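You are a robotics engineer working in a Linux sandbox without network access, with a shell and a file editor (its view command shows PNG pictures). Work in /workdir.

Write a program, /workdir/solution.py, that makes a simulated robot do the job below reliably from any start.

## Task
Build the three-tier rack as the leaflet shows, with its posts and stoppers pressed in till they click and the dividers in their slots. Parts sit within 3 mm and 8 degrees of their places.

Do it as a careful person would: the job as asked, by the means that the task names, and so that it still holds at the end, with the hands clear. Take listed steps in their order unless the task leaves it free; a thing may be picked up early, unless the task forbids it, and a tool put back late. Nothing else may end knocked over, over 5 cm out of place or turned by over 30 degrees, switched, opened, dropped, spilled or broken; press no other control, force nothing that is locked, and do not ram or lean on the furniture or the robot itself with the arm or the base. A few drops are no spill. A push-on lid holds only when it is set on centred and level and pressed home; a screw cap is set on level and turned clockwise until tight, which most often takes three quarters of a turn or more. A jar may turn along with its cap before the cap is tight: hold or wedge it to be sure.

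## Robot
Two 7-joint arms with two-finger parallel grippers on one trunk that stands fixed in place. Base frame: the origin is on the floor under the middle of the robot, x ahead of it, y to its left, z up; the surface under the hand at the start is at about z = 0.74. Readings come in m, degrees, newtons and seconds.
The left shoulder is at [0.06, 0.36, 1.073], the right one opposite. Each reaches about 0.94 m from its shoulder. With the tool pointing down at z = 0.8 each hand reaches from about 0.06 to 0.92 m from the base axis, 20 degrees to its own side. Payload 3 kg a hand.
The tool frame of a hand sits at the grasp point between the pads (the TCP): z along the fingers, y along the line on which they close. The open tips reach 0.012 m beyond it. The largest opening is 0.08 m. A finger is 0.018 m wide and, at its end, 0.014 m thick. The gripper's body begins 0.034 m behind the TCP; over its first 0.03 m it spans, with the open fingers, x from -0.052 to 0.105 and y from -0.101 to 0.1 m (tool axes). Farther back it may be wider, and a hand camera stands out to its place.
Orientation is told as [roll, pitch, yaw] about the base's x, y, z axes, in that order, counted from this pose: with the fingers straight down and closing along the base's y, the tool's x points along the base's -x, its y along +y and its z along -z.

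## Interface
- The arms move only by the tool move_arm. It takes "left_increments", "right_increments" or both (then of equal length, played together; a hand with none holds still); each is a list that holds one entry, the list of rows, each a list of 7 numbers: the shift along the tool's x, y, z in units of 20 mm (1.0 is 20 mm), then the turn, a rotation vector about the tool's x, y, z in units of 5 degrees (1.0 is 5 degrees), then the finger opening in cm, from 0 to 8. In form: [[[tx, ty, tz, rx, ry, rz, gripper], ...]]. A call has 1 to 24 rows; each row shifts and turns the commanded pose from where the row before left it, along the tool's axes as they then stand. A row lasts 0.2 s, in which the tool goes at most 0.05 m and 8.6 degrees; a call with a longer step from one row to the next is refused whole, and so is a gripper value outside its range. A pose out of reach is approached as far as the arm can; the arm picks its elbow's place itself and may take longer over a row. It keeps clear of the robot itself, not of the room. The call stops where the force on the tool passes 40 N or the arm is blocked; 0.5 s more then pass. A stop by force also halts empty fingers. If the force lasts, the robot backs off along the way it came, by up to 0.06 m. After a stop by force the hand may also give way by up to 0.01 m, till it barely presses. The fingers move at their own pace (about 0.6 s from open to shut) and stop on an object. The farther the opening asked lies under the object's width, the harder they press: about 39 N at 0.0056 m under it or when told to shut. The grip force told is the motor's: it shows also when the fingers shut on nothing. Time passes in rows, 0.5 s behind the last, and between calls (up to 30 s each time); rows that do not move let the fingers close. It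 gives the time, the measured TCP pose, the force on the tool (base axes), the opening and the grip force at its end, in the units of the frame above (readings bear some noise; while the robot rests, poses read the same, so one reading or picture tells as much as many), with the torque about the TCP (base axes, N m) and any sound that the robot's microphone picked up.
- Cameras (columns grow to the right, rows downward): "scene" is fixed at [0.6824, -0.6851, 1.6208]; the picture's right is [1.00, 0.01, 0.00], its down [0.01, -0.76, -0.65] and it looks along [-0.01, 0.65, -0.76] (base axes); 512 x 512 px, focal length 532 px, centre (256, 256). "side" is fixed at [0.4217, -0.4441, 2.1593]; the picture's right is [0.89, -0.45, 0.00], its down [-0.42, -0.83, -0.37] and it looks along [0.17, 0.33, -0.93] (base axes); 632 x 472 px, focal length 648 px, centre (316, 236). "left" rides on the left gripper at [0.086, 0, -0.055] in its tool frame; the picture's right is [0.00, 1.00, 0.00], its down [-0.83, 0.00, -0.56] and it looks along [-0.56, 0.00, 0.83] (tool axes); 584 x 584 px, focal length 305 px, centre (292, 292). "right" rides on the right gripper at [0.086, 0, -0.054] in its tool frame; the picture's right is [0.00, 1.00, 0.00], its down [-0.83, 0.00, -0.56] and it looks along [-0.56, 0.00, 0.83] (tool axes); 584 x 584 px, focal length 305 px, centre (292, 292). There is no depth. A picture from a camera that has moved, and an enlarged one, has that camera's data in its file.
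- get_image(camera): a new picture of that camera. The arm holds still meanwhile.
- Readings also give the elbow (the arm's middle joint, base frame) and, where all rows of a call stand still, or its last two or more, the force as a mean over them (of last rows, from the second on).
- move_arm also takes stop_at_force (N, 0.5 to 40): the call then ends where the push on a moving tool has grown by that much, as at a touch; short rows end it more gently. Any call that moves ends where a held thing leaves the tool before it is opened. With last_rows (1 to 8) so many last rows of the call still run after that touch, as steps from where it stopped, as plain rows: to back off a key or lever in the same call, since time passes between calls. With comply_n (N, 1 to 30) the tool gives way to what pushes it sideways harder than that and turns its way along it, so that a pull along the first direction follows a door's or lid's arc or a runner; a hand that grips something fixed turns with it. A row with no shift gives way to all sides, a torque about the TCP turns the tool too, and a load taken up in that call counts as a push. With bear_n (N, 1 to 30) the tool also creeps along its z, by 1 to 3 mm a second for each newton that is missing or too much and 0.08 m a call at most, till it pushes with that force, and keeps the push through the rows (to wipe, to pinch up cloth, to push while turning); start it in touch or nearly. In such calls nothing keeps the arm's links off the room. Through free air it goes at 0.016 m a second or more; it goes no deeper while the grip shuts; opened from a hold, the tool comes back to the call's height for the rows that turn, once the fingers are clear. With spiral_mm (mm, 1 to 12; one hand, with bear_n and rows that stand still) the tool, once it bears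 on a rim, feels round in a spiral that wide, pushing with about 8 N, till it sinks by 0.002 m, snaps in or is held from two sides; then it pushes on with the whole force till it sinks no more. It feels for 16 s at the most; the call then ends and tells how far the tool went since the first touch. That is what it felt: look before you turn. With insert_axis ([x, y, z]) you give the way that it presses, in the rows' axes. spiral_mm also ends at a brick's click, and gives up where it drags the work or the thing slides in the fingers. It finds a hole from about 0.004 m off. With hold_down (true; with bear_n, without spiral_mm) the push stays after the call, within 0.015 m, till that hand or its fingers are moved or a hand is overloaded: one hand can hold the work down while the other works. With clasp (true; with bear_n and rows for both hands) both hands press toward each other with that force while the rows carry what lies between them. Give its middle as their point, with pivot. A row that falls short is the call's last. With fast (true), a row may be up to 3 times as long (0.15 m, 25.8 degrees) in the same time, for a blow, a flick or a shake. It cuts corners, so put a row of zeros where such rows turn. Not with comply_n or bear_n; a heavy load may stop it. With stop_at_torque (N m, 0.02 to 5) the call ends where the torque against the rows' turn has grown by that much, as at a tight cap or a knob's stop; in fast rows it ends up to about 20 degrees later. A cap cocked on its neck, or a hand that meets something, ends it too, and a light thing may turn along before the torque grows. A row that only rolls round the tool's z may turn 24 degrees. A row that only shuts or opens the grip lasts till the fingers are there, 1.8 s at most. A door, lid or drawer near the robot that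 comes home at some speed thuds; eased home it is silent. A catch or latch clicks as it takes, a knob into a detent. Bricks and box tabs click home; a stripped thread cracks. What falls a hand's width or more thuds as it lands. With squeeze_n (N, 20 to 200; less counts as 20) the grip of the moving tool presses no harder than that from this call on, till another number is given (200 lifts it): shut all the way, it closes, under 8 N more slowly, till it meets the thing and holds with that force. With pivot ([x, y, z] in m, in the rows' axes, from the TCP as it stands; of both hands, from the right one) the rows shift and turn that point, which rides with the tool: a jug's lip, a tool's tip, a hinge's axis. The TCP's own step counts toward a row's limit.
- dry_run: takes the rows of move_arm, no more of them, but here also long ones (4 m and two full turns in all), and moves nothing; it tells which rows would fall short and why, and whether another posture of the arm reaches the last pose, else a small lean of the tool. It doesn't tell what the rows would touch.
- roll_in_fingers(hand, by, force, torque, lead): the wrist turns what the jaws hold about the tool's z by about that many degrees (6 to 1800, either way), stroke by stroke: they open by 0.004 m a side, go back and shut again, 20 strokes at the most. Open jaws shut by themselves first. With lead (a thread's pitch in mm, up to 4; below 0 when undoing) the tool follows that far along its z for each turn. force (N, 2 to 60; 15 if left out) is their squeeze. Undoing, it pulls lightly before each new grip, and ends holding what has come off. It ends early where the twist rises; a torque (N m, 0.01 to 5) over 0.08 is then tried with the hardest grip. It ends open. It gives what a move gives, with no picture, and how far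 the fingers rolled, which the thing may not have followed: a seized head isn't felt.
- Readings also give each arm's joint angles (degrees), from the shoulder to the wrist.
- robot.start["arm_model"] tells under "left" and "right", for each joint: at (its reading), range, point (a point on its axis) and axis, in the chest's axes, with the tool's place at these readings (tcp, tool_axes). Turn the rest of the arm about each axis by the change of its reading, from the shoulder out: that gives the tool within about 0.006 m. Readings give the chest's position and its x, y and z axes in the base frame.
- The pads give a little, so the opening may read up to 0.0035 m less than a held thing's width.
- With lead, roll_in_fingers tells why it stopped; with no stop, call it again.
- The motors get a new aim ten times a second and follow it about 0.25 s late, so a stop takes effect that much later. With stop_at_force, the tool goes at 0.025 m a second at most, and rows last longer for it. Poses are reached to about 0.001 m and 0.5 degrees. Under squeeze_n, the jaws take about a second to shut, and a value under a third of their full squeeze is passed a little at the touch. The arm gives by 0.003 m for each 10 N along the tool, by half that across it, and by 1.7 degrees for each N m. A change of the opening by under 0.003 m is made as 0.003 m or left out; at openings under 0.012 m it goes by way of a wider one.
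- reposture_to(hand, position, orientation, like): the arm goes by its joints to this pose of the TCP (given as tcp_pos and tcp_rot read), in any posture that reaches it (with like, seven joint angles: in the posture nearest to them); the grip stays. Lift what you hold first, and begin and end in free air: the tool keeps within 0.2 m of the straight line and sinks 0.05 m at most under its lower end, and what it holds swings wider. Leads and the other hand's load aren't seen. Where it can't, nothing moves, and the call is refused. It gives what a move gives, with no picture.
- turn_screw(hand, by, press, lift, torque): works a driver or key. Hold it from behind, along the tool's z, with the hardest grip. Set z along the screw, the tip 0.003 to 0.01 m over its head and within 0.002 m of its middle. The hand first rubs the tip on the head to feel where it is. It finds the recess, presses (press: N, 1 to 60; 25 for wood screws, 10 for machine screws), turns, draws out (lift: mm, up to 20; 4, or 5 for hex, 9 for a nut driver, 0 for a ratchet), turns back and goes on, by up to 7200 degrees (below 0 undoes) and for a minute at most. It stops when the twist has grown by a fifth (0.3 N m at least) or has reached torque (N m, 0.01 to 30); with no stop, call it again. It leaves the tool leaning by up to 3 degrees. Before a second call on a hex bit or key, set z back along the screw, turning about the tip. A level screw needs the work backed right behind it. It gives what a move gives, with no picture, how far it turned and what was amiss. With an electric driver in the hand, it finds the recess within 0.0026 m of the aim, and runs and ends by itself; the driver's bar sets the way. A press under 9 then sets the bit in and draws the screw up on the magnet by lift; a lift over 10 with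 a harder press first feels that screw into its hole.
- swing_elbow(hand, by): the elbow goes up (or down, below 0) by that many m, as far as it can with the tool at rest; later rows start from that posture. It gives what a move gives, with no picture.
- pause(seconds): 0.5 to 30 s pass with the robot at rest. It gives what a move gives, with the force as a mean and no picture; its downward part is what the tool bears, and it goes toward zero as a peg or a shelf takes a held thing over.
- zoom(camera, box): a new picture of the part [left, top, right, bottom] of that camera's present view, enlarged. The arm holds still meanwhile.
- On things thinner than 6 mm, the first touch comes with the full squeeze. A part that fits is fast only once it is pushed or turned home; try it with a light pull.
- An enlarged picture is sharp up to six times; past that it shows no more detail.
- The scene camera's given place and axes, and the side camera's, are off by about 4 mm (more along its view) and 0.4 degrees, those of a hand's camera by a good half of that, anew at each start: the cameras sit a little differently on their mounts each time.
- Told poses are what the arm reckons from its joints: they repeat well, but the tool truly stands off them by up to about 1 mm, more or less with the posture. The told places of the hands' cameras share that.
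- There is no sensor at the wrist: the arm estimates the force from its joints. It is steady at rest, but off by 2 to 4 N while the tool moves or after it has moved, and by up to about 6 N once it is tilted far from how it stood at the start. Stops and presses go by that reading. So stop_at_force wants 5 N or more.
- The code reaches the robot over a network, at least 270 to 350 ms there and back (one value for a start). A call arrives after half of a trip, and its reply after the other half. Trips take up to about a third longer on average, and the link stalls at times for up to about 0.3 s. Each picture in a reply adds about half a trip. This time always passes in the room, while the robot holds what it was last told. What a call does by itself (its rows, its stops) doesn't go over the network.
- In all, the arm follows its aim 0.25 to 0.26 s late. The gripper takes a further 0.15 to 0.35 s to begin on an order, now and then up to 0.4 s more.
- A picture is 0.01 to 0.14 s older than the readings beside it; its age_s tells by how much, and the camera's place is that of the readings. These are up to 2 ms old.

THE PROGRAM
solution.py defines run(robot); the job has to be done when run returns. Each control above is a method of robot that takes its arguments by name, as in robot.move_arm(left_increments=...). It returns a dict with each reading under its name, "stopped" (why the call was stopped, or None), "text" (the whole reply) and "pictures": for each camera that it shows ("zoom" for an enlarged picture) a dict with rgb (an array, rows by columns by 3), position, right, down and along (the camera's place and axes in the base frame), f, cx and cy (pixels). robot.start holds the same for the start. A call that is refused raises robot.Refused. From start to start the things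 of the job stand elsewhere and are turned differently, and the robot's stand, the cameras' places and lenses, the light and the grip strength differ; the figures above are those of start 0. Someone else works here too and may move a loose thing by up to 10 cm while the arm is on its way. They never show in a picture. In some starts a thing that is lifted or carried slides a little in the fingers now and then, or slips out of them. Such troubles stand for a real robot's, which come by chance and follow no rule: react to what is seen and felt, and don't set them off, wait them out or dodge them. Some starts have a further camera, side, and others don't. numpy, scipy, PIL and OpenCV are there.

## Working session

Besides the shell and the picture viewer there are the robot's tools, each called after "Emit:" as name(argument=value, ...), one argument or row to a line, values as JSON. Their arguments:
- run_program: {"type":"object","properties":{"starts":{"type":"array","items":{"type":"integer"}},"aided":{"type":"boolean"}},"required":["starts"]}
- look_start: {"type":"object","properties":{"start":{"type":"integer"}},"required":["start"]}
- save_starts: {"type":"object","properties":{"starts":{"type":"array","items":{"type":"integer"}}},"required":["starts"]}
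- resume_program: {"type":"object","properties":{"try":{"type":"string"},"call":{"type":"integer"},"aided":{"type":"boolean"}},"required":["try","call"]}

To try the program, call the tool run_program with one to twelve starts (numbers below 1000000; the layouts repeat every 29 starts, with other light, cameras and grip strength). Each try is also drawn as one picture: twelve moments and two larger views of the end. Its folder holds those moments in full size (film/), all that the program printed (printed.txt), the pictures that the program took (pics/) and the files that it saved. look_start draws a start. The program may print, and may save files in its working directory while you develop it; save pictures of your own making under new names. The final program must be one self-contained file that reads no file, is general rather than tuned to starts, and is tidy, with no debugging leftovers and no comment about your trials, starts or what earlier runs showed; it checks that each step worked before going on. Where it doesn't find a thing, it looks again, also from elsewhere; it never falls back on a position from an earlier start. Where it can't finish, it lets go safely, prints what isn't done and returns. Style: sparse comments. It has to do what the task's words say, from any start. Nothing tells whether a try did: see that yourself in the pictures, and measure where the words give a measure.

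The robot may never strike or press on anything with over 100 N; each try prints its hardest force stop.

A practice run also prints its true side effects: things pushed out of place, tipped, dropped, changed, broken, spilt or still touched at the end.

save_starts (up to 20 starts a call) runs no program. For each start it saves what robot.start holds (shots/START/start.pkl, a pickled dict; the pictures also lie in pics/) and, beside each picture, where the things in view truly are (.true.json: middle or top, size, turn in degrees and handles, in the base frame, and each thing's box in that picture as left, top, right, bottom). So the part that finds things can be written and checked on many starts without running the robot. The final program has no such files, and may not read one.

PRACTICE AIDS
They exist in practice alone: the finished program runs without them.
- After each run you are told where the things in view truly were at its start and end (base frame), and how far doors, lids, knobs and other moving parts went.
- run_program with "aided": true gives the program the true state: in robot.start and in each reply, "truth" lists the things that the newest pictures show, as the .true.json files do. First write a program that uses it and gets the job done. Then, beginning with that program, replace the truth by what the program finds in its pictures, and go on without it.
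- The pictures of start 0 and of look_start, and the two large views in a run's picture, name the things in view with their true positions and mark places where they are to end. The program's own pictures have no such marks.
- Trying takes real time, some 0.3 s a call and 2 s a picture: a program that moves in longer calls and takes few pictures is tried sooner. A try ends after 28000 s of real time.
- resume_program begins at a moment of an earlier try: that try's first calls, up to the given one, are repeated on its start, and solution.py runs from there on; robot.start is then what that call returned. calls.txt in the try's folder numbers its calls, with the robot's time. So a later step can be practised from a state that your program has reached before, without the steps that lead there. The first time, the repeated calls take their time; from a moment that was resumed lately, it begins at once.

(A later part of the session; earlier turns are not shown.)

```bash
cd /workdir; cat src/30_bench.py
```

```text
CELL = 0.002
CORNER = np.array([0.34, -0.76])
CELLS = (400, 740)
FLOOR = CORNER + CELL * np.moveaxis(np.indices(CELLS), 0, -1)
FIXTURES = [block((-34, 285), (-390, 390), (-9, 0)), block((-21, 21), (-105, 105), (0, 15.5)),
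            block((-21, 76), (178, 375), (0, 15.5)), block((-32, 106), (-366, -170), (0, 15.5))]
POST_HOLES = [(x, y) for x in (0.0, 0.055) for y in (0.199, 0.251, 0.303, 0.355)]
DIVIDER_HOLES = [(0.037, y) for y in (-0.190, -0.242, -0.294, -0.346)]
STOPPER_HOLES = [(0.0, y) for y in (-0.084, -0.028, 0.028, 0.084)]
COUNTS = {'tray': 3, 'post': 8, 'divider': 4, 'stopper': 4}
RADIUS = {'post': 0.009, 'stopper': 0.011}
LEAFLET = Solid([(up * 0.5 + back, across, up * 0.866) for up in (0, 0.297) for across in (-0.21, 0.21)
                 for back in (0, 0.004)])


def cell_of(points):
    index = np.rint((points[..., :2] - CORNER) / CELL).astype(int)
    return np.clip(index[..., 0], 0, CELLS[0] - 1), np.clip(index[..., 1], 0, CELLS[1] - 1)


def disc(radius):
    size = 2 * int(round(radius / CELL)) + 1
    return cv2.getStructuringElement(cv2.MORPH_ELLIPSE, (size, size))


def chart(shots, colour, heights, hidden=()):
    """A map from above of where the colour shows at all of these heights."""
    total, count = np.zeros(CELLS), np.full(CELLS, 1e-3)
    for shot in shots:
        blind = shot.cover(shot.hands + [(thing.pose, thing.solids) for thing in hidden], 3)
        value, weight = 1.0, 1.0
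        for height in heights:
            pixels, depth = shot.project(np.dstack([FLOOR, np.full(CELLS, height)]))
            pixels = np.clip(pixels, -10, 3000)
            value = np.minimum(value, sample(shot.likeness(colour), pixels))
            weight = weight * (shot.within(pixels) & (depth > 0.04) & (sample(blind, pixels) == 0))
        above = max(shot.pose[2, 3] - heights[0], 0.01)
        weight = weight * above / (above ** 2 + ((FLOOR - shot.pose[:2, 3]) ** 2).sum(-1))
        total += weight * value
        count += weight
    return (total / count).astype(np.float32)


def peaks(image, length, width, margin, turns, count, least):
    """The places (x, y, yaw) where a rectangle of this size stands out on a chart."""
    reach = int((np.hypot(length, width) / 2 + 2 * margin) / CELL) + 1
    x, y = (np.indices((2 * reach + 1,) * 2) - reach) * CELL
    best, angle, shapes = np.full(CELLS, -1.0), np.zeros(CELLS, int), []
    for k in range(turns):
        cos, sin = np.cos(np.pi * k / turns), np.sin(np.pi * k / turns)
        gap = np.maximum(np.abs(x * cos + y * sin) - length / 2, np.abs(y * cos - x * sin) - width / 2)
        inside, ring = gap <= 1e-6, (gap > 0.4 * margin) & (gap <= 1.4 * margin)
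        score = cv2.filter2D(image, -1, (inside / inside.sum() - ring / ring.sum()).astype(np.float32))
        angle[score > best], best = k, np.maximum(best, score)
        shapes.append(gap <= min(width / 2 + 0.006, 0.012) + 0.004)
    best = np.pad(best, reach, constant_values=-1)
    found = []
    while len(found) < count and best.max() > least:
        i, j = np.array(np.unravel_index(best.argmax(), best.shape)) - reach
        found.append((*FLOOR[i, j], 180 * angle[i, j] / turns))
        best[i:i + 2 * reach + 1, j:j + 2 * reach + 1][shapes[angle[i, j]]] = -1
    return found


def level_trays(shots, colour, height):
    image = cv2.morphologyEx(chart(shots, colour, (height + 0.005, height + 0.036)), cv2.MORPH_CLOSE, disc(0.006))
    return [Thing('tray', colour, flat(x, y, height, yaw)) for x, y, yaw in peaks(image, 0.186, 0.126, 0.012, 45, 1, 0.25)]


def centred(kind, colour, middle, turn):
    thing = Thing(kind, colour, pose(turn=turn))
    thing.pose[:3, 3] = middle - thing.middle
    return thing


def lying(kind, middle, bearing, tipped=90):
    """A post or stopper on its side, with its lower peg pointing to the bearing."""
    return centred(kind, 'white', middle, spin(UP * bearing * DEG) @ spin([0, -tipped * DEG, 0]))


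def readings(kind, colour, clump):
    """The ways in which a part could lie to make up a clump of points."""
    middle = (clump.min(0) + clump.max(0) + 2 * clump.mean(0)) / 4
    long, _, thin = np.linalg.svd(clump - middle, full_matrices=False)[2]
    if kind == 'stopper':
        return [lying(kind, middle, bearing) for bearing in range(0, 360, 45)] + [lying(kind, middle, 0, 0)]
    if kind == 'post':
        return [lying(kind, middle, heading(-axis), np.arccos(axis[2]) / DEG) for axis in (long, -long, UP)]
    level, thin = square(long, UP), thin * np.sign(thin[2])
    if kind == 'tray':
        axes = [(level, np.cross(UP, level)), (long, np.cross(thin, long))]
    else:
        axes = [(level, np.cross(UP, level)), (level, UP), (long, thin), (long, square(UP, long))]
    turns = [np.column_stack([x, y, np.cross(x, y)]) for x, y in axes]
    return [centred(kind, colour, middle, turn if turn[2, 2] > -0.01 else turn * (-1, 1, -1)) for turn in turns]


def resting(thing, shift=8.0, rise=0.3, tilt=0.05):
    """How a thing that stands or lies somewhere may differ from its supposed pose."""
    if thing.kind not in RADIUS:
        return Loose([thing], pose(thing.middle), spread((shift, shift, rise), (tilt, tilt, shift)))
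    if thing.upright:
        return Loose([thing], pose(thing.pose[:3, 3]), spread((shift, shift, rise), (tilt, tilt, 0)))
    frame = flat(*thing.middle, heading(thing.pose[:3, 2]))
    return Loose([thing], frame, spread((shift, shift, rise), (0, 10 * tilt, 4 * shift)))


class Bench:
    """What is known of the things on the table."""

    def __init__(self):
        self.things = []
        self.kit = self.leaflet = None
        self.bare = np.zeros(CELLS, bool)
        self.doubts = []

    @property
    def scene(self):
        return self.things + [thing for thing in (self.kit, self.leaflet) if thing]

    def loose(self, kind):
        return [thing for thing in self.things if thing.kind == kind and thing.tray is None]

    def tray(self, colour):
        return next((thing for thing in self.things if thing.kind == 'tray' and thing.colour == colour), None)

    def load(self, tray):
        return [thing for thing in self.things if thing.tray is tray]

    def from_rack(self, thing):
        x, y, _ = np.abs(apply(inverse(self.tray(TRAYS[0]).pose), thing.middle))
        return np.linalg.norm(np.maximum(np.subtract((x, y), SOCKETS[-1]), 0))

    def heights(self, things):
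        top = np.full(CELLS, TABLE, np.float32)
        if self.leaflet:
            back, across = np.moveaxis((FLOOR - self.leaflet.pose[:2, 3]) @ self.leaflet.pose[:2, :2], -1, 0)
            top += np.clip(1.75 * back, 0, 0.265) * (np.abs(across) < 0.215)
        things, parts = things + [self.kit] * bool(self.kit), np.zeros_like(top)
        pieces = [apply(thing.pose, solid.points) for thing in things for solid in thing.solids]
        for corners in sorted(pieces, key=lambda corners: corners[:, 2].max()):
            outline = cv2.convexHull(np.rint((corners[:, 1::-1] - CORNER[::-1]) / CELL * 8).astype(np.int32))
            cv2.fillConvexPoly(parts, outline, float(corners[:, 2].max()), shift=3)
        return np.maximum(top, parts)

    def ground(self, x, y):
        if self.kit is None:
            return BOARD
        local = apply(inverse(self.kit.pose), (x, y, BOARD))[:2]
        return max([TABLE] + [BOARD + solid.points[:, 2].max() for solid in FIXTURES
                              if (np.abs(local - solid.middle[:2]) < np.ptp(solid.points, axis=0)[:2] / 2).all()])

    def best_of(self, shots, guesses, instead=None, **freedom):
        """Fits each guess and gives the best with its score."""
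        results, scene = [], [thing for thing in self.scene if thing is not instead]
        for thing in guesses:
            near = sorted((shot for shot in shots if len(shot.outline(thing, scene + [thing])[0]) > 8),
                          key=lambda shot: np.linalg.norm(shot.pose[:3, 3] - thing.middle))[:5]
            seen, share = fit(near, scene + [thing], [resting(thing, **freedom)], (9, 5, 3, 2))[thing]
            results.append((thing, share * seen / (seen + 8)))
        return max(results, key=lambda result: result[1])

    def admit(self, shots, guesses, least, **freedom):
        thing, score = self.best_of(shots, guesses, **freedom)
        if score > least and not self.taken(*thing.middle[:2], thing.kind):
            self.things.append(thing)

    def confirm(self, shots, thing):
        """Corrects the pose of a loose thing. Tells whether it is still there."""
        guesses, freedom = [Thing(thing.kind, thing.colour, thing.pose)], {}
        if thing.kind in RADIUS and not thing.upright:
            bearings = heading(-thing.pose[:3, 2]) + np.arange(0, 360, 60 if thing.kind == 'stopper' else 180)
            guesses += [lying(thing.kind, thing.middle, bearing) for bearing in bearings]
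            freedom = dict(rise=1, tilt=0.2)
        found, score = self.best_of(shots, guesses, thing, **freedom)
        note(f'   confirm {thing} {score:.2f} moved', mm(found.middle - thing.middle), 'lean', round(lean(found.pose)), 'turn', round(wrap(heading(found.pose[:3, 1]) - heading(thing.pose[:3, 1])), 1))  #D
        if score > 0.45:
            self.move(thing, found.pose)
        return score > 0.45

    def stack(self, thing):
        """A thing with all that it carries."""
        return [thing] + [upper for part in self.load(thing) for upper in self.stack(part)]

    def move(self, thing, frame):
        motion = frame @ inverse(thing.pose)
        for part in self.stack(thing):
            moved = motion @ part.pose
            part.pose = pose(moved[:3, 3], Rotation.from_matrix(moved[:3, :3]).as_matrix())

    def missing(self, kind):
        return COUNTS[kind] - sum(thing.kind == kind for thing in self.things)

    def find_trays(self, shots, least=0.5):
        for colour in TRAYS:
            if self.tray(colour) is None:
                for guess in level_trays(shots, colour, BOARD):
                    self.admit(shots, [guess], least)

    def find_rack(self, shots, tier):
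        """Follows the rack, by its top tier, to where it stands now."""
        base, former = self.tray(TRAYS[0]), tier.pose
        for guess in level_trays(shots, tier.colour, former[2, 3]):
            yaw = heading(former[:3, 0])
            frame = flat(*guess.pose[:3, 3], yaw + wrap(heading(guess.pose[:3, 0]) - yaw, 180))
            self.move(base, frame @ inverse(former) @ base.pose)
            group = Loose(self.stack(base), frame, spread((8, 8, 0), (0, 0, 8)))
            if fit(shots, self.scene, [group], (9, 5, 3, 2))[tier][1] < 0.45:
                self.move(base, former @ inverse(tier.pose) @ base.pose)
        note('   rack moved', twist(inverse(former) @ tier.pose))  #D

    def free_holes(self, kind):
        """The poses in which a part of this kind could stand in its holder."""
        level = 0.0 if kind == 'divider' else HOLDER - PEG - BOARD
        holes = {'post': POST_HOLES, 'divider': DIVIDER_HOLES, 'stopper': STOPPER_HOLES}.get(kind, [])
        return [frame for frame in (self.kit.pose @ flat(x, y, level) for x, y in holes)
                if not self.taken(*frame[:2, 3], kind)]

    def find_standing(self, shots):
        if self.missing('divider'):
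            image = chart(shots, 'yellow', (HOLDER + 0.005, BOARD + 0.037))
            for x, y, yaw in peaks(image, 0.115, 0.003, 0.008, 60, 6, 0.25):
                if self.missing('divider') and not self.taken(x, y, 'divider'):
                    self.admit(shots, [Thing('divider', 'yellow', flat(x, y, BOARD, yaw))], 0.4)
        if self.missing('post'):
            image = chart(shots, 'white', (0.79, 0.805, 0.82, 0.835))
            for x, y, _ in peaks(image, 0.01, 0.01, 0.01, 1, 14, 0.25):
                if self.missing('post') and not self.taken(x, y, 'post'):
                    self.admit(shots, [Thing('post', 'white', flat(x, y, HOLDER - PEG))], 0.45)

    def taken(self, x, y, kind):
        return any(np.linalg.norm(thing.middle[:2] - (x, y)) < 0.014 for thing in self.loose(kind))

    def find_kit(self):
        """Places the board, the holders and the strip by the posts and dividers that stand in them."""
        seen = [np.array([thing.middle[:2] for thing in self.loose(kind)]) for kind in ('post', 'divider')]
        if not all(len(points) for points in seen):
            return
        holes, points = np.array(POST_HOLES + DIVIDER_HOLES), np.vstack(seen)
        best = None
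        for a, b in itertools.product(POST_HOLES, DIVIDER_HOLES):
            yaw = heading(seen[0][0] - seen[1][0]) - heading(np.subtract(a, b))
            turn = spin(UP * yaw * DEG)[:2, :2]
            shift = seen[0][0] - turn @ a
            gaps = np.linalg.norm((holes @ turn.T + shift)[:, None] - points, axis=2).min(0)
            misfit = np.minimum(gaps, 0.02).sum()
            if best is None or misfit < best[0]:
                best = misfit, flat(*shift, BOARD, yaw)
        self.kit = Thing('tray', 'wood', best[1])
        self.kit.solids = FIXTURES

    def find_leaflet(self, shots):
        image = cv2.morphologyEx(chart(shots, 'white', (TABLE,), self.things), cv2.MORPH_CLOSE, disc(0.03))
        image[np.abs(FLOOR[..., 1] - self.kit.pose[1, 3]) > 0.38] = 0
        image[FLOOR[..., 0] < self.kit.pose[0, 3] + 0.25] = 0
        for x, y, yaw in sorted(peaks(image, 0.42, 0.04, 0.015, 60, 3, 0.1)):
            leaflet = Thing('tray', 'white', flat(x, y, TABLE, wrap(yaw - 90, 180)) @ pose((-0.022, 0, 0)))
            leaflet.solids = [LEAFLET]
            if fit(shots, self.scene + [leaflet], [resting(leaflet, 10)], (25, 12, 6, 3))[leaflet][1] > 0.2:
                self.leaflet = leaflet
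                return

    def find_table(self, shots):
        seen = (chart(shots, 'wood', (TABLE,), self.things) > 0.5).astype(np.uint8)
        self.bare = cv2.morphologyEx(seen, cv2.MORPH_CLOSE, disc(0.02)) > 0

    def find_stoppers(self, shots):
        if not self.missing('stopper'):
            return
        hidden = [thing for thing in self.scene if thing is not self.kit]
        image = np.max([chart(shots, 'white', (z,), hidden) for z in (0.752, 0.761, 0.773)], axis=0)
        local = (FLOOR - self.kit.pose[:2, 3]) @ self.kit.pose[:2, :2]
        near = (np.abs(local[..., 0] - 0.16) < 0.27) & (np.abs(local[..., 1]) < 0.45)
        spots = [(x, y) for x, y, _ in peaks(image, 0.016, 0.016, 0.012, 1, 30, 0.2) if near[cell_of(np.array([x, y]))]]
        for x, y in spots[:self.missing('stopper') + 3] * 2:
            if self.missing('stopper') and not self.taken(x, y, 'stopper'):
                levels = {self.ground(x + a, y + b) for a, b in itertools.product((-0.008, 0.008), repeat=2)}
                guesses = [lying('stopper', (x, y, level + RADIUS['stopper']), bearing)
                           for level in levels for bearing in range(0, 360, 60)]
                guesses += [Thing('stopper', 'white', hole) for hole in self.free_holes('stopper')
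                            if np.linalg.norm(hole[:2, 3] - (x, y)) < 0.02]
                self.admit(shots, guesses, 0.5, rise=3, tilt=1)
        self.doubts += [spot for spot in spots if not self.taken(*spot, 'stopper')][:3]

    def clumps(self, shots, colour):
        """Clumps of points close above the known surfaces that show this colour from all sides, the largest first."""
        top, floor = self.heights(self.things), FLOOR[::2, ::2]
        ceiling = cv2.dilate(top, np.ones((81, 81), np.uint8))[::2, ::2, None] + 0.05
        levels = np.arange(TABLE + CELL, ceiling.max(), 2 * CELL)
        local = (floor - self.kit.pose[:2, 3]) @ self.kit.pose[:2, :2]
        near = (np.abs(local[..., 0] - 0.13) < 0.27) & (np.abs(local[..., 1]) < 0.62)
        grid = near[..., None] & (levels > top[::2, ::2, None]) & (levels < ceiling)
        cells = np.argwhere(grid)
        points = np.column_stack([floor[cells[:, 0], cells[:, 1]], levels[cells[:, 2]]])
        votes = np.zeros((len(points), 5))
        for shot in shots:
            pixels, depth = shot.project(points)
            seen = np.flatnonzero(shot.within(pixels) & (depth > 0.05))
            column, row = pixels[seen].astype(int).T
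            sight = points[seen] - shot.pose[:3, 3]
            counts = np.linalg.norm(sight, axis=1) < shot.free_range(self.scene, colour)[row // 3, column // 3]
            alike = cv2.dilate(shot.likeness(colour), np.ones((3, 3), np.uint8))[row, column] > 0.4
            votes[seen] += counts[:, None] * np.column_stack([~alike, alike, alike[:, None] * unit(sight)])
            keep = votes[:, 0] <= len(shots) / 4
            cells, points, votes = cells[keep], points[keep], votes[keep]
        keep = (votes[:, 1] > 3.5 * votes[:, 0]) & (np.linalg.norm(votes[:, 2:], axis=1) < 0.98 * votes[:, 1])
        grid[:] = False
        grid[tuple(cells[keep].T)] = True
        labels = ndimage.label(ndimage.binary_dilation(grid))[0][tuple(cells[keep].T)]
        sizes = np.bincount(labels, minlength=1)
        return [points[keep][labels == k] for k in np.argsort(-sizes) if sizes[k] > 12]

    def find_strays(self, shots):
        """Looks for the missing parts in any place and attitude."""
        wanted = [('tray', colour) for colour in TRAYS if self.tray(colour) is None]
        wanted += [(kind, colour) for kind, colour in (('divider', 'yellow'), ('post', 'white'), ('stopper', 'white'))
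                   if self.missing(kind)]
        for kind, colour in wanted:
            results = []
            for clump in self.clumps(shots, colour)[:1 if kind == 'tray' else 5]:
                thing, _ = self.best_of(shots, readings(kind, colour, clump), rise=6, tilt=5)
                results.append(self.best_of(shots, [thing], rise=6, tilt=5))
                note('   stray', kind, len(clump), clump.mean(0), mm(np.ptp(clump, axis=0)), f'{results[-1][1]:.2f}', thing.middle, 'lean', round(lean(thing.pose)))  #D
            for thing, score in sorted(results, key=lambda result: -result[1]):
                if score < 0.5:
                    self.doubts.append(thing.middle[:2])
                elif self.missing(kind) and not self.taken(*thing.middle[:2], kind):
                    self.things.append(thing)
```

```bash
cd /workdir; cat src/40_arm.py
```

```text
BALLS = MM * np.array([(0, -35, -5, 32), (0, 35, -5, 32), (0, -70, -70, 48), (0, 0, -70, 55), (0, 70, -70, 48),
                       (85, 0, -72, 38), (0, 0, -140, 80), (0, 0, -210, 70)])
FOREARM = np.array([(along / 5, 0) for along in range(6)] + [(0, 0.08), (0.25, 0.065)])
Posture = namedtuple('Posture', 'stretch roll bend twist wrist hinge elbow')


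class Trouble(Exception):
    """A step went wrong and may be tried again."""


def frames(stances):
    """A stance is x, y, z, yaw, roll and pitch, which tips the hand about its closing axis."""
    stances = np.atleast_2d(stances)
    (cy, cr, cp), (sy, sr, sp), zero = np.cos(stances[:, 3:].T * DEG), np.sin(stances[:, 3:].T * DEG), 0 * stances[:, 0]
    return np.array([[sy * sr * sp - cy * cp, -sy * cr, -cy * sp - sy * sr * cp, stances[:, 0]],
                     [-sy * cp - cy * sr * sp, cy * cr, cy * sr * cp - sy * sp, stances[:, 1]],
                     [cr * sp, sr, -cr * cp, stances[:, 2]], [zero, zero, zero, zero + 1]]).transpose(2, 0, 1)


def stance_of(tool, yaw):
    angles = Rotation.from_matrix(tool[..., :3, :3] @ DOWN).as_euler('ZXY', degrees=True)
    angles[..., 0] = yaw + wrap(angles[..., 0] - yaw)
    return np.concatenate([tool[..., :3, 3], angles], -1)


def raised(stance, height):
    return stance + np.array([0, 0, height, 0, 0, 0])


def paced(path, step, turn=7.5):
    """Even steps along a path of stances."""
    path = np.asarray(path)
    moves = np.diff(path, axis=0)
    spans = np.maximum(np.linalg.norm(moves[:, :3], axis=1) / step, np.abs(moves[:, 3:]).sum(1) / turn)
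    clock = np.concatenate([[0], np.cumsum(spans + 1e-9)])
    ticks = np.linspace(0, clock[-1], int(np.ceil(clock[-1])) + 1)
    return np.column_stack([np.interp(ticks, clock, values) for values in path.T])


def rows_along(path, opening):
    tools = frames(path)
    steps = np.linalg.inv(tools[:-1]) @ tools[1:]
    turns = Rotation.from_matrix(steps[:, :3, :3]).as_rotvec(degrees=True)
    return np.column_stack([steps[:, :3, 3] / 0.02, turns / 5, np.full(len(steps), opening * 100)]).tolist()


class Arm:
    def __init__(self, robot, side):
        start = robot.start
        self.robot, self.side, self.sign = robot, side, 1 if side == 'left' else -1
        self.chest = pose(start['chest position'], np.transpose(start['chest axes']))
        self.model = {key: np.array(value) for key, value in start['arm_model'][side].items()}
        self.shoulder = apply(self.chest, self.model['point'][0])
        self.other = self.held = self.hold = self.origin = self.dropped = None
        self.read(start)
        self.stance = stance_of(self.tool, self.sign * self.joints[6] + heading(self.tool[:3, 3] - self.shoulder))
        self.opening, self.clearance = 0.08, 0.02
        self.parked = np.array([0.6, 0.57 * self.sign, 1.11, 0, 0, 0])
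        self.clicked = False
        self.eye = Eye()
        self.lens = start['pictures'][side]
        self.mount = inverse(self.tool) @ camera_pose(self.lens)

    def read(self, reply):
        turn = Rotation.from_euler('xyz', reply[f'{self.side}_tcp_rot'], degrees=True).as_matrix() @ DOWN
        self.tool = pose(reply[f'{self.side}_tcp_pos'], turn)
        self.joints = np.array(reply[f'{self.side}_joint angles'])
        self.force = np.array(reply[f'{self.side}_force'])
        self.width = reply[f'{self.side}_grip_width']
        self.time = reply['t']  #D
        if self.held:
            self.held.pose = self.tool @ self.hold

    def follow(self, path, **options):
        """Plays a path that begins at the present stance. Gives the reason if it was stopped."""
        rows = rows_along(path, self.opening)
        spoil(self, rows, options)  #D
        for first in range(0, len(rows), 24):
            try:
                reply = self.robot.move_arm(**{f'{self.side}_increments': [rows[first:first + 24]]}, **options)
            except self.robot.Refused as refusal:
                raise Trouble(f'a move was refused: {refusal}') from None
            self.read(reply)
            self.other.read(reply)
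            self.clicked |= any(word in reply['text'] for word in ('snap', 'click'))
            aim = path[min(first + 24, len(rows))]
            # The joints move in small steps, so only a part of a small error is taken up.
            share = 1 if reply['stopped'] or self.miss(aim) > 2.5 * MM else 0.35
            self.stance = aim + share * (stance_of(self.tool, aim[3]) - aim)
            note_reply(self, reply, aim, options)  #D
            self.check_grip('left the tool' in (reply['stopped'] or ''))
            self.other.check_grip()
            if reply['stopped']:
                return reply['stopped']
        return None

    def check_grip(self, gone=False):
        if self.held and not self.clicked and (gone or self.width < 1.2 * MM):
            self.dropped, self.held = self.held, None
            raise Trouble(f'the {self.dropped} slipped out')

    def line(self, goal, step=0.02, **options):
        return self.follow(paced([self.stance, goal], step), **options)

    def go(self, path):
        stopped = self.follow(path)
        if stopped:
            raise Trouble(f'the {self.side} arm was stopped: {stopped}')

    def miss(self, goal):
        error = stance_of(self.tool, goal[3]) - goal
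        return np.linalg.norm(error[:3]) + 0.06 * DEG * np.linalg.norm(error[3:])

    def settle(self, goal):
        for _ in range(3):
            self.go(paced([self.stance, goal], 0.012))
            if self.miss(goal) < 1.7 * MM:
                return
        if self.miss(goal) > 4 * MM:
            raise Trouble(f'the {self.side} arm falls short')

    def lower(self, depth, force, step):
        return self.line(raised(self.stance, -depth), step, stop_at_force=force)

    def ease(self):
        """Takes the push off what the hand has set down."""
        for _ in range(3):
            if self.force[2] > 6:
                self.line(raised(self.stance, (self.force[2] - 3) * 0.35 * MM))

    def grip(self, opening):
        self.opening = opening
        self.follow(np.array([self.stance, self.stance]))

    def take(self, thing, clearance):
        """Notes how a thing is held, and the opening that lets it go."""
        self.held, self.hold, self.clearance, self.clicked = thing, inverse(self.tool) @ thing.pose, clearance, False

    def release(self, opening):
        self.held = None
        self.grip(opening)

    def linkage(self, joints):
        """The tool's pose in the chest's axes at these joint angles, and how it moves with each of them."""
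        frame, axes = np.eye(4), []
        for angle, point, axis in zip(joints - self.model['at'], self.model['point'], self.model['axis']):
            axes.append((apply(frame, point), frame[:3, :3] @ axis))
            turn = spin(unit(axis) * angle * DEG)
            frame = frame @ pose(point - turn @ point, turn)
        tool = frame @ pose(self.model['tcp'], self.model['tool_axes'].T)
        return tool, np.array([[*np.cross(axis, tool[:3, 3] - point), *(0.15 * axis)] for point, axis in axes]).T

    def offset(self, joints, goal):
        """How far a pose in the chest's axes is from the tool's at these joint angles, and the joints' effects."""
        tool, rates = self.linkage(joints)
        turn = Rotation.from_matrix(goal[:3, :3] @ tool[:3, :3].T).as_rotvec()
        return np.concatenate([goal[:3, 3] - tool[:3, 3], 0.15 * turn]), rates

    def solved(self, joints, goal, free=1):
        """The joint angles that reach a pose by the least motion, as the arm itself would."""
        for _ in range(3):
            error, rates = self.offset(joints, goal)
            rates = rates * free
            step = np.linalg.solve(rates.T @ rates + 1e-5 * np.eye(7), rates.T @ error) / DEG
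            joints = joints + np.clip(step, -10, 10)
        return joints

    def reposture(self, stance, like):
        orientation = Rotation.from_matrix(frames(stance)[0, :3, :3] @ DOWN).as_euler('xyz', degrees=True)
        try:
            reply = self.robot.reposture_to(hand=self.side, position=stance[:3].tolist(),
                                            orientation=orientation.tolist(), like=list(map(float, like)))
        except self.robot.Refused:
            note('      refused', st(stance), np.rint(like))  #D
            return False
        self.read(reply)
        self.stance = stance if self.miss(stance) < 5 * MM else self.unwound(stance_of(self.tool, 0.0))
        note_reply(self, reply, stance, 'elbow')  #D
        self.check_grip()
        return True

    def raise_elbow(self, slack):
        """Brings the elbow back on top, where the plans expect it. The tool may stray by the slack meanwhile."""
        if abs(self.joints[2]) < 14:
            return
        kept, joints, postures = self.linkage(self.joints)[0], self.joints, []
        free, (low, high) = np.arange(7) != 2, self.model['range'].T

        def stray(angles):
            return np.linalg.norm(self.offset(angles, kept)[0])

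        for twist in np.linspace(joints[2], 0, int(abs(joints[2]) / 3) + 1)[1:]:
            joints = self.solved(np.where(free, joints, twist), kept, free)
            if stray(joints) < 2 * MM and (joints > low + 6).all() and (joints < high - 6).all():
                postures.append(joints)
        while postures and abs(self.joints[2] - postures[-1][2]) > 8:
            near = [k for k, like in enumerate(postures) if stray((self.joints + like) / 2) < slack]
            if not near or not self.reposture(self.stance, postures[near[-1]]):
                return
            postures = postures[near[-1] + 1:]

    def glide(self, path):
        """Follows a path through free air, with a halt wherever the elbow would drift too far."""
        first, joints = 0, self.joints
        for k, tool in enumerate(inverse(self.chest) @ frames(path)):
            joints = self.solved(joints, tool)
            if abs(joints[2]) > 45 and first + 2 < k < len(path) - 2:
                self.go(np.vstack([self.stance, path[first + 1:k + 1]]))
                self.raise_elbow(0.012)
                first, joints = k, self.joints
        self.go(np.vstack([self.stance, path[first + 1:]]))

    def untangle(self):
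        """Goes by the joints to the parking place if the arm has wound itself into another posture."""
        if abs(self.joints[2]) > 70 or abs(self.joints[4]) > 130 or self.joints[5] < -10:
            note('   UNTANGLE', self.joints)  #D
            self.follow(paced([self.stance, raised(self.stance, max(1.2 - self.stance[2], 0.01))], 0.02))
            for height in (0.1, 0.2, 0.3):
                if self.reposture(raised(self.parked, height), (-20, 5, 0, 100, 0, 75, -20)):
                    return

    def shot(self, about=None, size=None):
        """A picture from the hand camera, enlarged to show this size about a point if one is given."""
        if about is None:
            picture = self.robot.get_image(camera=self.side)['pictures'][self.side]
        else:
            x, y, depth = apply(inverse(self.tool @ self.mount), about)
            f, centre = self.lens['f'], np.array([self.lens['cx'], self.lens['cy']])
            half = int(np.clip(size / 2 * f / max(depth, 0.05), 50, centre.min() - 1))
            middle = np.clip(centre + f * np.array([x, y]) / max(depth, 0.05), half, 2 * centre - half).astype(int)
            box = [*(middle - half).tolist(), *(middle + half).tolist()]
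            picture = self.robot.zoom(camera=self.side, box=box)['pictures']['zoom']
        return Shot(picture, self.eye, [(self.tool, fingers(self.width) + PALM),
                                        (self.other.tool, fingers(self.other.width) + PALM + WRIST)])

    def posture(self, stances):
        """The arm's postures with the elbow on top."""
        stances = np.atleast_2d(stances)
        tools = frames(stances)
        pointing = tools[:, :3, 2]
        flange = tools[:, :3, 3] - 0.207 * pointing
        offset = square(flange - self.shoulder, pointing)
        stretch = np.linalg.norm(flange - 0.088 * offset - self.shoulder, axis=1)
        roll, bend = 0, 180
        for _ in range(5):
            wrist = flange - 0.088 * offset
            span = np.linalg.norm(wrist - self.shoulder, axis=1, keepdims=True)
            line = (wrist - self.shoulder) / span
            up = square(UP, line)
            along = np.minimum((span ** 2 + 0.3266 ** 2 - 0.3928 ** 2) / (2 * span), 0.3266)
            elbow = self.shoulder + along * line + np.sqrt(np.maximum(0.3266 ** 2 - along ** 2, 0)) * up
            forearm = unit(wrist - elbow)
            forearm = 0.978 * forearm - 0.21 * square(up, forearm)
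            offset = square(forearm, pointing)
            hinge = np.cross(offset, pointing)
            roll = np.maximum(roll, between(hinge, np.cross(up, line)))
            bend = np.minimum(bend, between(forearm, pointing))
        twist = np.arctan2(-(offset * tools[:, :3, 1]).sum(1), -(offset * tools[:, :3, 0]).sum(1)) / DEG
        wound = stances[:, 3] - heading(stances[:, :3] - self.shoulder)
        return Posture(stretch, roll, bend, self.sign * (wound + wrap(twist - wound)), wrist, hinge, elbow)

    def unwound(self, stances):
        """The same poses with the yaw counted within the wrist's range."""
        middle = heading(stances[..., :3] - self.shoulder) - 45 * self.sign
        return np.concatenate([stances[..., :3], (middle + wrap(stances[..., 3] - middle))[..., None],
                               stances[..., 4:]], -1)

    def strain(self, stances, rise=0.0):
        """How awkward each stance is, infinite where it is out of reach."""
        stances = np.atleast_2d(stances)
        stretch, roll, bend, twist, *_ = self.posture(stances)
        cramp = np.maximum(0.44 - stretch, 0) / 0.05
        stretch = np.maximum(stretch, self.posture(raised(stances, rise)).stretch - 0.004)
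        cost = ((np.maximum(stretch - 0.64, 0) / 0.06) ** 2 + 2 * ramp(stretch, 0.7, 0.717) + cramp ** 2
                + 1.5 * (np.maximum(25 - bend, 0) / 18) ** 2 + (np.maximum(roll - 75, 0) / 40) ** 2
                + 0.5 * (stances[:, 5] / 45) ** 2 + 0.5 * ((twist + 30) / 160) ** 2)
        possible = (stretch < 0.717) & (bend > 11) & (roll < 115) & (np.abs(twist + 45) < 155)
        return np.where(possible & (np.abs(stances[:, 5]) < 100), cost, np.inf)

    def aimed(self, point, yaw, pitch, distance, gaze=34):
        """The stance that shows a point at this angle from the fingers' direction."""
        stance = np.array([0, 0, 0, yaw, 0, pitch], float)
        stance[:3] = point - apply(frames(stance)[0], self.mount[:3, 3] + distance * spin([0, -gaze * DEG, 0]) @ UP)
        return stance

    def bulk(self, stances):
        """Balls that cover the arm and what it holds."""
        balls = BALLS
        if self.held:
            cloud = apply(self.hold, CLOUDS[self.held.kind])
            balls = np.vstack([balls, np.pad(cloud[::len(cloud) // 30], ((0, 0), (0, 1)), constant_values=0.02)])
        hand = np.vstack([apply(tool, balls[:, :3]) for tool in frames(stances)])
        forearm = self.forearm(stances).reshape(-1, 3)
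        radii = np.tile(balls[:, 3], len(hand) // len(balls))
        return np.vstack([hand, forearm]), np.concatenate([radii, np.full(len(forearm), 0.075)])

    def gap(self, stances):
        """How far these stances keep from the other arm."""
        (mine, my_radii), (its, its_radii) = self.bulk(stances), self.other.bulk(self.other.stance)
        return (np.linalg.norm(mine[:, None] - its, axis=2) - my_radii[:, None] - its_radii).min()

    def hides(self, points, cameras):
        """Which of these cameras the hand's body keeps from seeing all of the points."""
        back, hidden = inverse(self.tool), np.zeros(len(cameras), bool)
        for point, solid in itertools.product(apply(back, points), PALM + WRIST):
            hidden |= np.isfinite(solid.entry(point, unit(apply(back, cameras) - point)))
        return hidden

    def forearm(self, stances):
        """Points along the forearm and on the plate at its inner side."""
        wrist, hinge, elbow = (value[:, None] for value in self.posture(stances)[4:])
        return wrist + FOREARM[:, :1] * (elbow - wrist) - self.sign * FOREARM[:, 1:] * hinge
```

```bash
cd /workdir; cat src/20_vision.py
```

```text
def ramp(value, zero, one):
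    return np.clip((value - zero) / (one - zero), 0, 1)


def sample(image, pixels):
    """Bilinear values at picture coordinates, shaped (rows, columns, 2)."""
    at = (pixels - 0.5).astype(np.float32)
    return cv2.remap(image, at[..., 0], at[..., 1], cv2.INTER_LINEAR, borderMode=cv2.BORDER_REPLICATE)


def nudge(frame, twist):
    """The motion by a small shift and turn given in the axes of a frame."""
    origin, axes = frame[:3, 3], frame[:3, :3]
    turn = spin(axes @ twist[3:])
    return pose(origin + axes @ twist[:3] - turn @ origin, turn)


def spread(shift, turn):
    return np.concatenate([np.broadcast_to(shift, 3) * MM, np.broadcast_to(turn, 3) * DEG])


def camera_pose(picture):
    axes = np.column_stack([picture['right'], picture['down'], picture['along']])
    return pose(picture['position'], Rotation.from_matrix(axes).as_matrix())


class Eye:
    """A hand camera's mounting error and colour cast."""

    def __init__(self):
        self.trim = np.eye(4)
        self.woods = []


class Shot:
    def __init__(self, picture, eye, hands, wood=None):
        self.eye, self.hands = eye, hands
        self.told = camera_pose(picture)
        self.drift = np.eye(4)
        self.f = picture['f']
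        self.centre = np.array([picture['cx'], picture['cy']], float)
        self.rgb = cv2.GaussianBlur(np.asarray(picture['rgb'], np.float32), (0, 0), 0.7)
        self.size = np.array(self.rgb.shape[1::-1])
        self.wood = self.find_wood() if wood is None else wood
        self.maps = {}

    @property
    def pose(self):
        return self.told @ self.eye.trim @ self.drift

    def project(self, points):
        local = apply(inverse(self.pose), points)
        depth = local[..., 2]
        return self.centre + self.f * local[..., :2] / np.maximum(depth, 1e-3)[..., None], depth

    def rays(self, pixels):
        local = np.concatenate([(pixels - self.centre) / self.f, np.ones_like(pixels[..., :1])], -1)
        return unit(local) @ self.pose[:3, :3].T

    def within(self, pixels, margin=3):
        return ((pixels > margin) & (pixels < self.size - margin)).all(-1)

    def chroma(self, rgb):
        red, green, blue = np.moveaxis(np.log(rgb + 4), -1, 0)
        return red - green, blue - green, rgb[..., 1]

    def find_wood(self):
        """The table's colour, which serves as the white balance."""
        u, v, light = self.chroma(self.rgb[::4, ::4])
        wood = (u > 0.03) & (u < 0.38) & (v < -0.15) & (v > -0.6) & (light > 35) & (light < 215)
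        if wood.mean() > 0.04:
            self.eye.woods.append([np.median(channel[wood]) for channel in (u, v, light)])
        if not self.eye.woods:
            return np.array([0.19, -0.32, 100.0])
        return (np.median(self.eye.woods, axis=0) + self.eye.woods[-1]) / 2

    def likeness(self, colour):
        """How much each pixel looks like this colour, from 0 to 1."""
        if colour not in self.maps:
            u, v, light = self.chroma(self.rgb)
            u, v, light = u - self.wood[0] + 0.18, v - self.wood[1] - 0.28, light / self.wood[2]
            if colour == 'white':
                warm = (u - v) / 0.46
                value = (ramp(warm, 0.80, 0.35) * ramp(warm, -0.65, -0.35)
                         * ramp(np.abs(u + 0.63 * v), 0.26, 0.13) * ramp(light, 0.38, 0.62))
            elif colour == 'wood':
                value = ramp(u - v, 0.05, 0.2) * ramp(light, 0.3, 0.5)
            elif colour == 'lavender':
                value = ramp(v, 0.06, 0.22) * ramp(v, 0.85, 0.65) * ramp(u, 0.26, 0.12) * ramp(u, -0.45, -0.25)
                value = value * ramp(light, 0.15, 0.3)
            elif colour == 'pink':
                value = ramp(u + 0.63 * v, 0.12, 0.32) * ramp(u, 0.12, 0.26) * ramp(v, -0.2, -0.08)
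                value = value * ramp(light, 0.1, 0.2)
            elif colour == 'teal':
                value = ramp(u, -0.2, -0.5) * ramp(v, 0.55, 0.35) * ramp(v, -0.45, -0.25)
            else:
                value = ramp(v + 1.2 * u, -0.24, -0.48) * ramp(u, -0.12, 0.02)
            self.maps[colour] = value.astype(np.float32)
        return self.maps[colour]

    def cast(self, rays, frame, solids):
        back = inverse(frame)
        origin, local = apply(back, self.pose[:3, 3]), rays @ back[:3, :3].T
        return np.min([solid.entry(origin, local) for solid in solids], axis=0)

    def free_range(self, scene, colour):
        """How far the view is open at every third pixel, which is not at all toward known things of this colour."""
        pixels = np.moveaxis(np.indices(self.size[::-1] // 3 + 1)[::-1], 0, -1) * 3 + 1.5
        rays = self.rays(pixels.reshape(-1, 2))
        reach, blind = np.full(len(rays), np.inf), np.zeros(len(rays), bool)
        for thing in scene:
            hit = self.cast(rays, thing.pose, thing.solids)
            blind, reach = np.where(hit < reach, thing.colour == colour, blind), np.minimum(reach, hit)
        for frame, solids in self.hands:
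            blind |= np.isfinite(self.cast(rays, frame, solids))
        blind = ndimage.binary_dilation(blind.reshape(pixels.shape[:2]))
        return np.where(blind, 0, reach.reshape(blind.shape))

    def cover(self, bodies, grow=0):
        """The pixels that these posed solids take up."""
        mask = np.zeros(self.size[::-1], np.uint8)
        for frame, solids in bodies:
            for solid in solids:
                local = apply(inverse(self.pose) @ frame, solid.points)
                front, behind = local[local[:, 2] > 0.004], local[local[:, 2] <= 0.004]
                if len(front):
                    cuts = [a + (b - a) * (a[2] - 0.004) / (a[2] - b[2]) for a in front[:8] for b in behind[:8]]
                    local = np.vstack([front, *cuts])
                    pixels = np.clip(self.centre + self.f * local[:, :2] / local[:, 2:], -20000, 20000)
                    cv2.fillConvexPoly(mask, cv2.convexHull(pixels.astype(np.int32)), 1)
        if grow:
            mask = cv2.dilate(mask, np.ones((2 * grow + 1, 2 * grow + 1), np.uint8))
        return mask

    def outline(self, thing, scene, faint=False):
        """Points on the thing's silhouette that should show, with their pixels and outward normals."""
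        points, normals = [], []
        for solid in thing.solids:
            corners = apply(thing.pose, solid.points)
            pixels, depth = self.project(corners)
            if depth.min() < 0.02 or (pixels.max(0) < 0).any() or (pixels.min(0) > self.size).any():
                continue
            a = cv2.convexHull(pixels.astype(np.float32), returnPoints=False).ravel()
            b = np.roll(a, -1)
            run = pixels[b] - pixels[a]
            length = np.linalg.norm(run, axis=1)
            ends = np.cumsum(length)
            stops = np.arange(1.0, ends[-1], max(3.0, 1.5 * MM * self.f / depth.mean()))
            side = np.searchsorted(ends, stops)
            part = (1 - (ends[side] - stops) / length[side])[:, None]
            normal = unit(run[side])[:, ::-1] * (1, -1)
            outward = np.sign(((pixels[a[side]] - pixels[a].mean(0)) * normal).sum(1))
            points.append(corners[a[side]] * (1 - part) + corners[b[side]] * part)
            normals.append(normal * outward[:, None])
        if not points:
            return np.zeros((0, 3)), np.zeros((0, 2)), np.zeros((0, 2))
        points, normals = np.vstack(points), np.vstack(normals)
        pixels, depth = self.project(points)
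        keep = self.within(pixels, 6)
        points, normals, pixels, depth = points[keep], normals[keep], pixels[keep], depth[keep]
        outside = self.rays(pixels + normals * np.maximum(2, MM * self.f / depth)[:, None])
        direct = self.rays(pixels)
        distance = np.linalg.norm(points - self.pose[:3, 3], axis=1)
        clear = np.ones(len(points), bool)
        for other in scene:
            hit = self.cast(outside, other.pose, other.solids)
            blends = other is thing or (other.colour == thing.colour and not faint)
            clear &= np.isinf(hit) if blends else hit > distance + 4 * MM * (other.colour == thing.colour)
            if other is not thing:
                clear &= self.cast(direct, other.pose, other.solids) > distance - MM
        for frame, solids in self.hands:
            clear &= np.isinf(self.cast(outside, frame, solids)) & (self.cast(direct, frame, solids) > distance)
        return points[clear], pixels[clear], normals[clear]

    def edges(self, thing, scene, span, faint=False):
        """How far the seen edge lies outside the expected one in m, and how that changes as each point moves."""
        faint = faint and thing.colour == 'white'
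        points, pixels, normals = self.outline(thing, scene, faint)
        if not len(points):
            return points, points, np.zeros(0), np.zeros(0)
        local = apply(inverse(self.pose), points)
        grain = local[:, 2] / self.f
        step = np.maximum(span / grain, 2.5) / 10
        ticks = np.arange(-16, 17)
        line = pixels[:, None] + normals[:, None] * (step[:, None] * ticks)[..., None]
        total = np.cumsum(sample(self.likeness(thing.colour), line), axis=1)
        at = np.arange(6, 27)
        inside = (total[:, at - 1] - total[:, at - 5]) / 4
        drop = inside - (total[:, at + 6] - total[:, at]) / 6
        if faint:
            u, v, light = self.chroma(sample(self.rgb, line))
            tone = np.cumsum(np.dstack([3 * u, 3 * v, np.log(light + 4)]), axis=1)
            jump = np.linalg.norm(tone[:, at - 1] - tone[:, at - 4] - tone[:, at + 3] + tone[:, at], axis=2) / 3
            drop = np.maximum(drop, 0.7 * ramp(inside, 0.2, 0.6) * jump / (jump + 0.2))
        best = np.argmax(drop * (1 - 0.002 * ticks[at] ** 2), axis=1)
        found = (drop[np.arange(len(best)), best] > 0.3) & (best > 0) & (best < 20)
        offset = ticks[at][best] * step

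        fine = np.maximum(0.5, step / 2)[:, None] * np.arange(-6, 7)
        line = pixels[:, None] + normals[:, None] * (offset[:, None] + fine)[..., None]
        change = np.diff(sample(self.rgb, line) ** 1.5, axis=1)
        way = unit(change[:, 2:-2].sum(1))
        slope = (change * way[:, None]).sum(2)
        slope = np.maximum(slope - 0.4 * slope[:, 2:-2].max(1, keepdims=True), 0) + 1e-6
        offset = offset + (slope * (fine[:, 1:] + fine[:, :-1]) / 2).sum(1) / slope.sum(1)

        across = np.column_stack([normals, -(normals * local[:, :2]).sum(1) / local[:, 2]]) @ self.pose[:3, :3].T
        return points, across, np.where(found, offset * grain, np.nan), grain


class Loose:
    """Things that a fit may move as one, about a frame and within a prior spread."""

    def __init__(self, things, frame, sigma):
        self.things, self.frame, self.sigma = things, frame, sigma


def fit(shots, scene, groups, spans=(6, 3, 1.5), drifts=None, trim=None, faint=False):
    """Lays the outlines of the groups on the pictures. Gives each thing's count of points and the share that fit."""
    drifts = drifts or {}
    eyes = list({id(shot.eye): shot.eye for shot in shots}.values()) if trim is not None else []
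    owners = [*groups, *drifts, *eyes]
    column = {id(owner): 6 * k for k, owner in enumerate(owners)}
    sigma = np.concatenate([group.sigma for group in groups] + list(drifts.values()) + [trim] * len(eyes))
    sigma = np.maximum(sigma, 1e-7)
    total = np.zeros(len(sigma))

    def lever(points, across, frame):
        return np.hstack([across @ frame[:3, :3], np.cross(points - frame[:3, 3], across) @ frame[:3, :3]])

    for span in spans:
        blocks, tally = [], {thing: [0, 0] for group in groups for thing in group.things}
        for shot, group in itertools.product(shots, groups):
            for thing in group.things:
                points, across, offset, grain = shot.edges(thing, scene, span * MM, faint)
                tally[thing][0] += len(offset)
                found = np.isfinite(offset)
                if found.sum() < 4:
                    continue
                points, across = points[found], across[found]
                rows = np.zeros((len(points), len(sigma)))
                rows[:, column[id(group)]:][:, :6] = lever(points, across, group.frame)
                for owner in (shot, shot.eye):
                    if id(owner) in column:
                        rows[:, column[id(owner)]:][:, :6] = -lever(points, across, shot.pose)
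                noise = np.hypot(0.12 * MM, 0.35 * grain[found])
                blocks.append((thing, rows * sigma, offset[found], noise, min(1.0, 25 / len(points))))
        if not blocks:
            break
        rows, offset, noise = (np.concatenate([entry[k] for entry in blocks]) for k in (1, 2, 3))
        share = np.concatenate([np.full(len(entry[2]), entry[4]) for entry in blocks])
        move = np.zeros(len(sigma))
        for width in (0.6, 0.3, 0.15, 0.08):
            scale = np.maximum(width * span * MM, 2 * noise)
            weight = share / noise ** 2 / (1 + ((offset - rows @ move) / scale) ** 2) ** 2
            move = np.linalg.solve(rows.T @ (rows * weight[:, None]) + np.eye(len(sigma)),
                                   rows.T @ (offset * weight) - total)
        total += move
        for thing, rows, offset, noise, _ in blocks:
            tally[thing][1] += int((np.abs(offset - rows @ move) < 0.3 * MM + 2 * noise).sum())
        for owner, twist in zip(owners, (move * sigma).reshape(-1, 6)):
            if isinstance(owner, Loose):
                motion = nudge(owner.frame, twist)
                owner.frame = pose(apply(motion, owner.frame[:3, 3]), owner.frame[:3, :3])
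                for thing in owner.things:
                    thing.pose = motion @ thing.pose
            elif isinstance(owner, Shot):
                owner.drift = owner.drift @ nudge(np.eye(4), twist)
            else:
                owner.trim = owner.trim @ nudge(np.eye(4), twist)
    return {thing: (seen, good / max(seen, 1)) for thing, (seen, good) in tally.items()}
```

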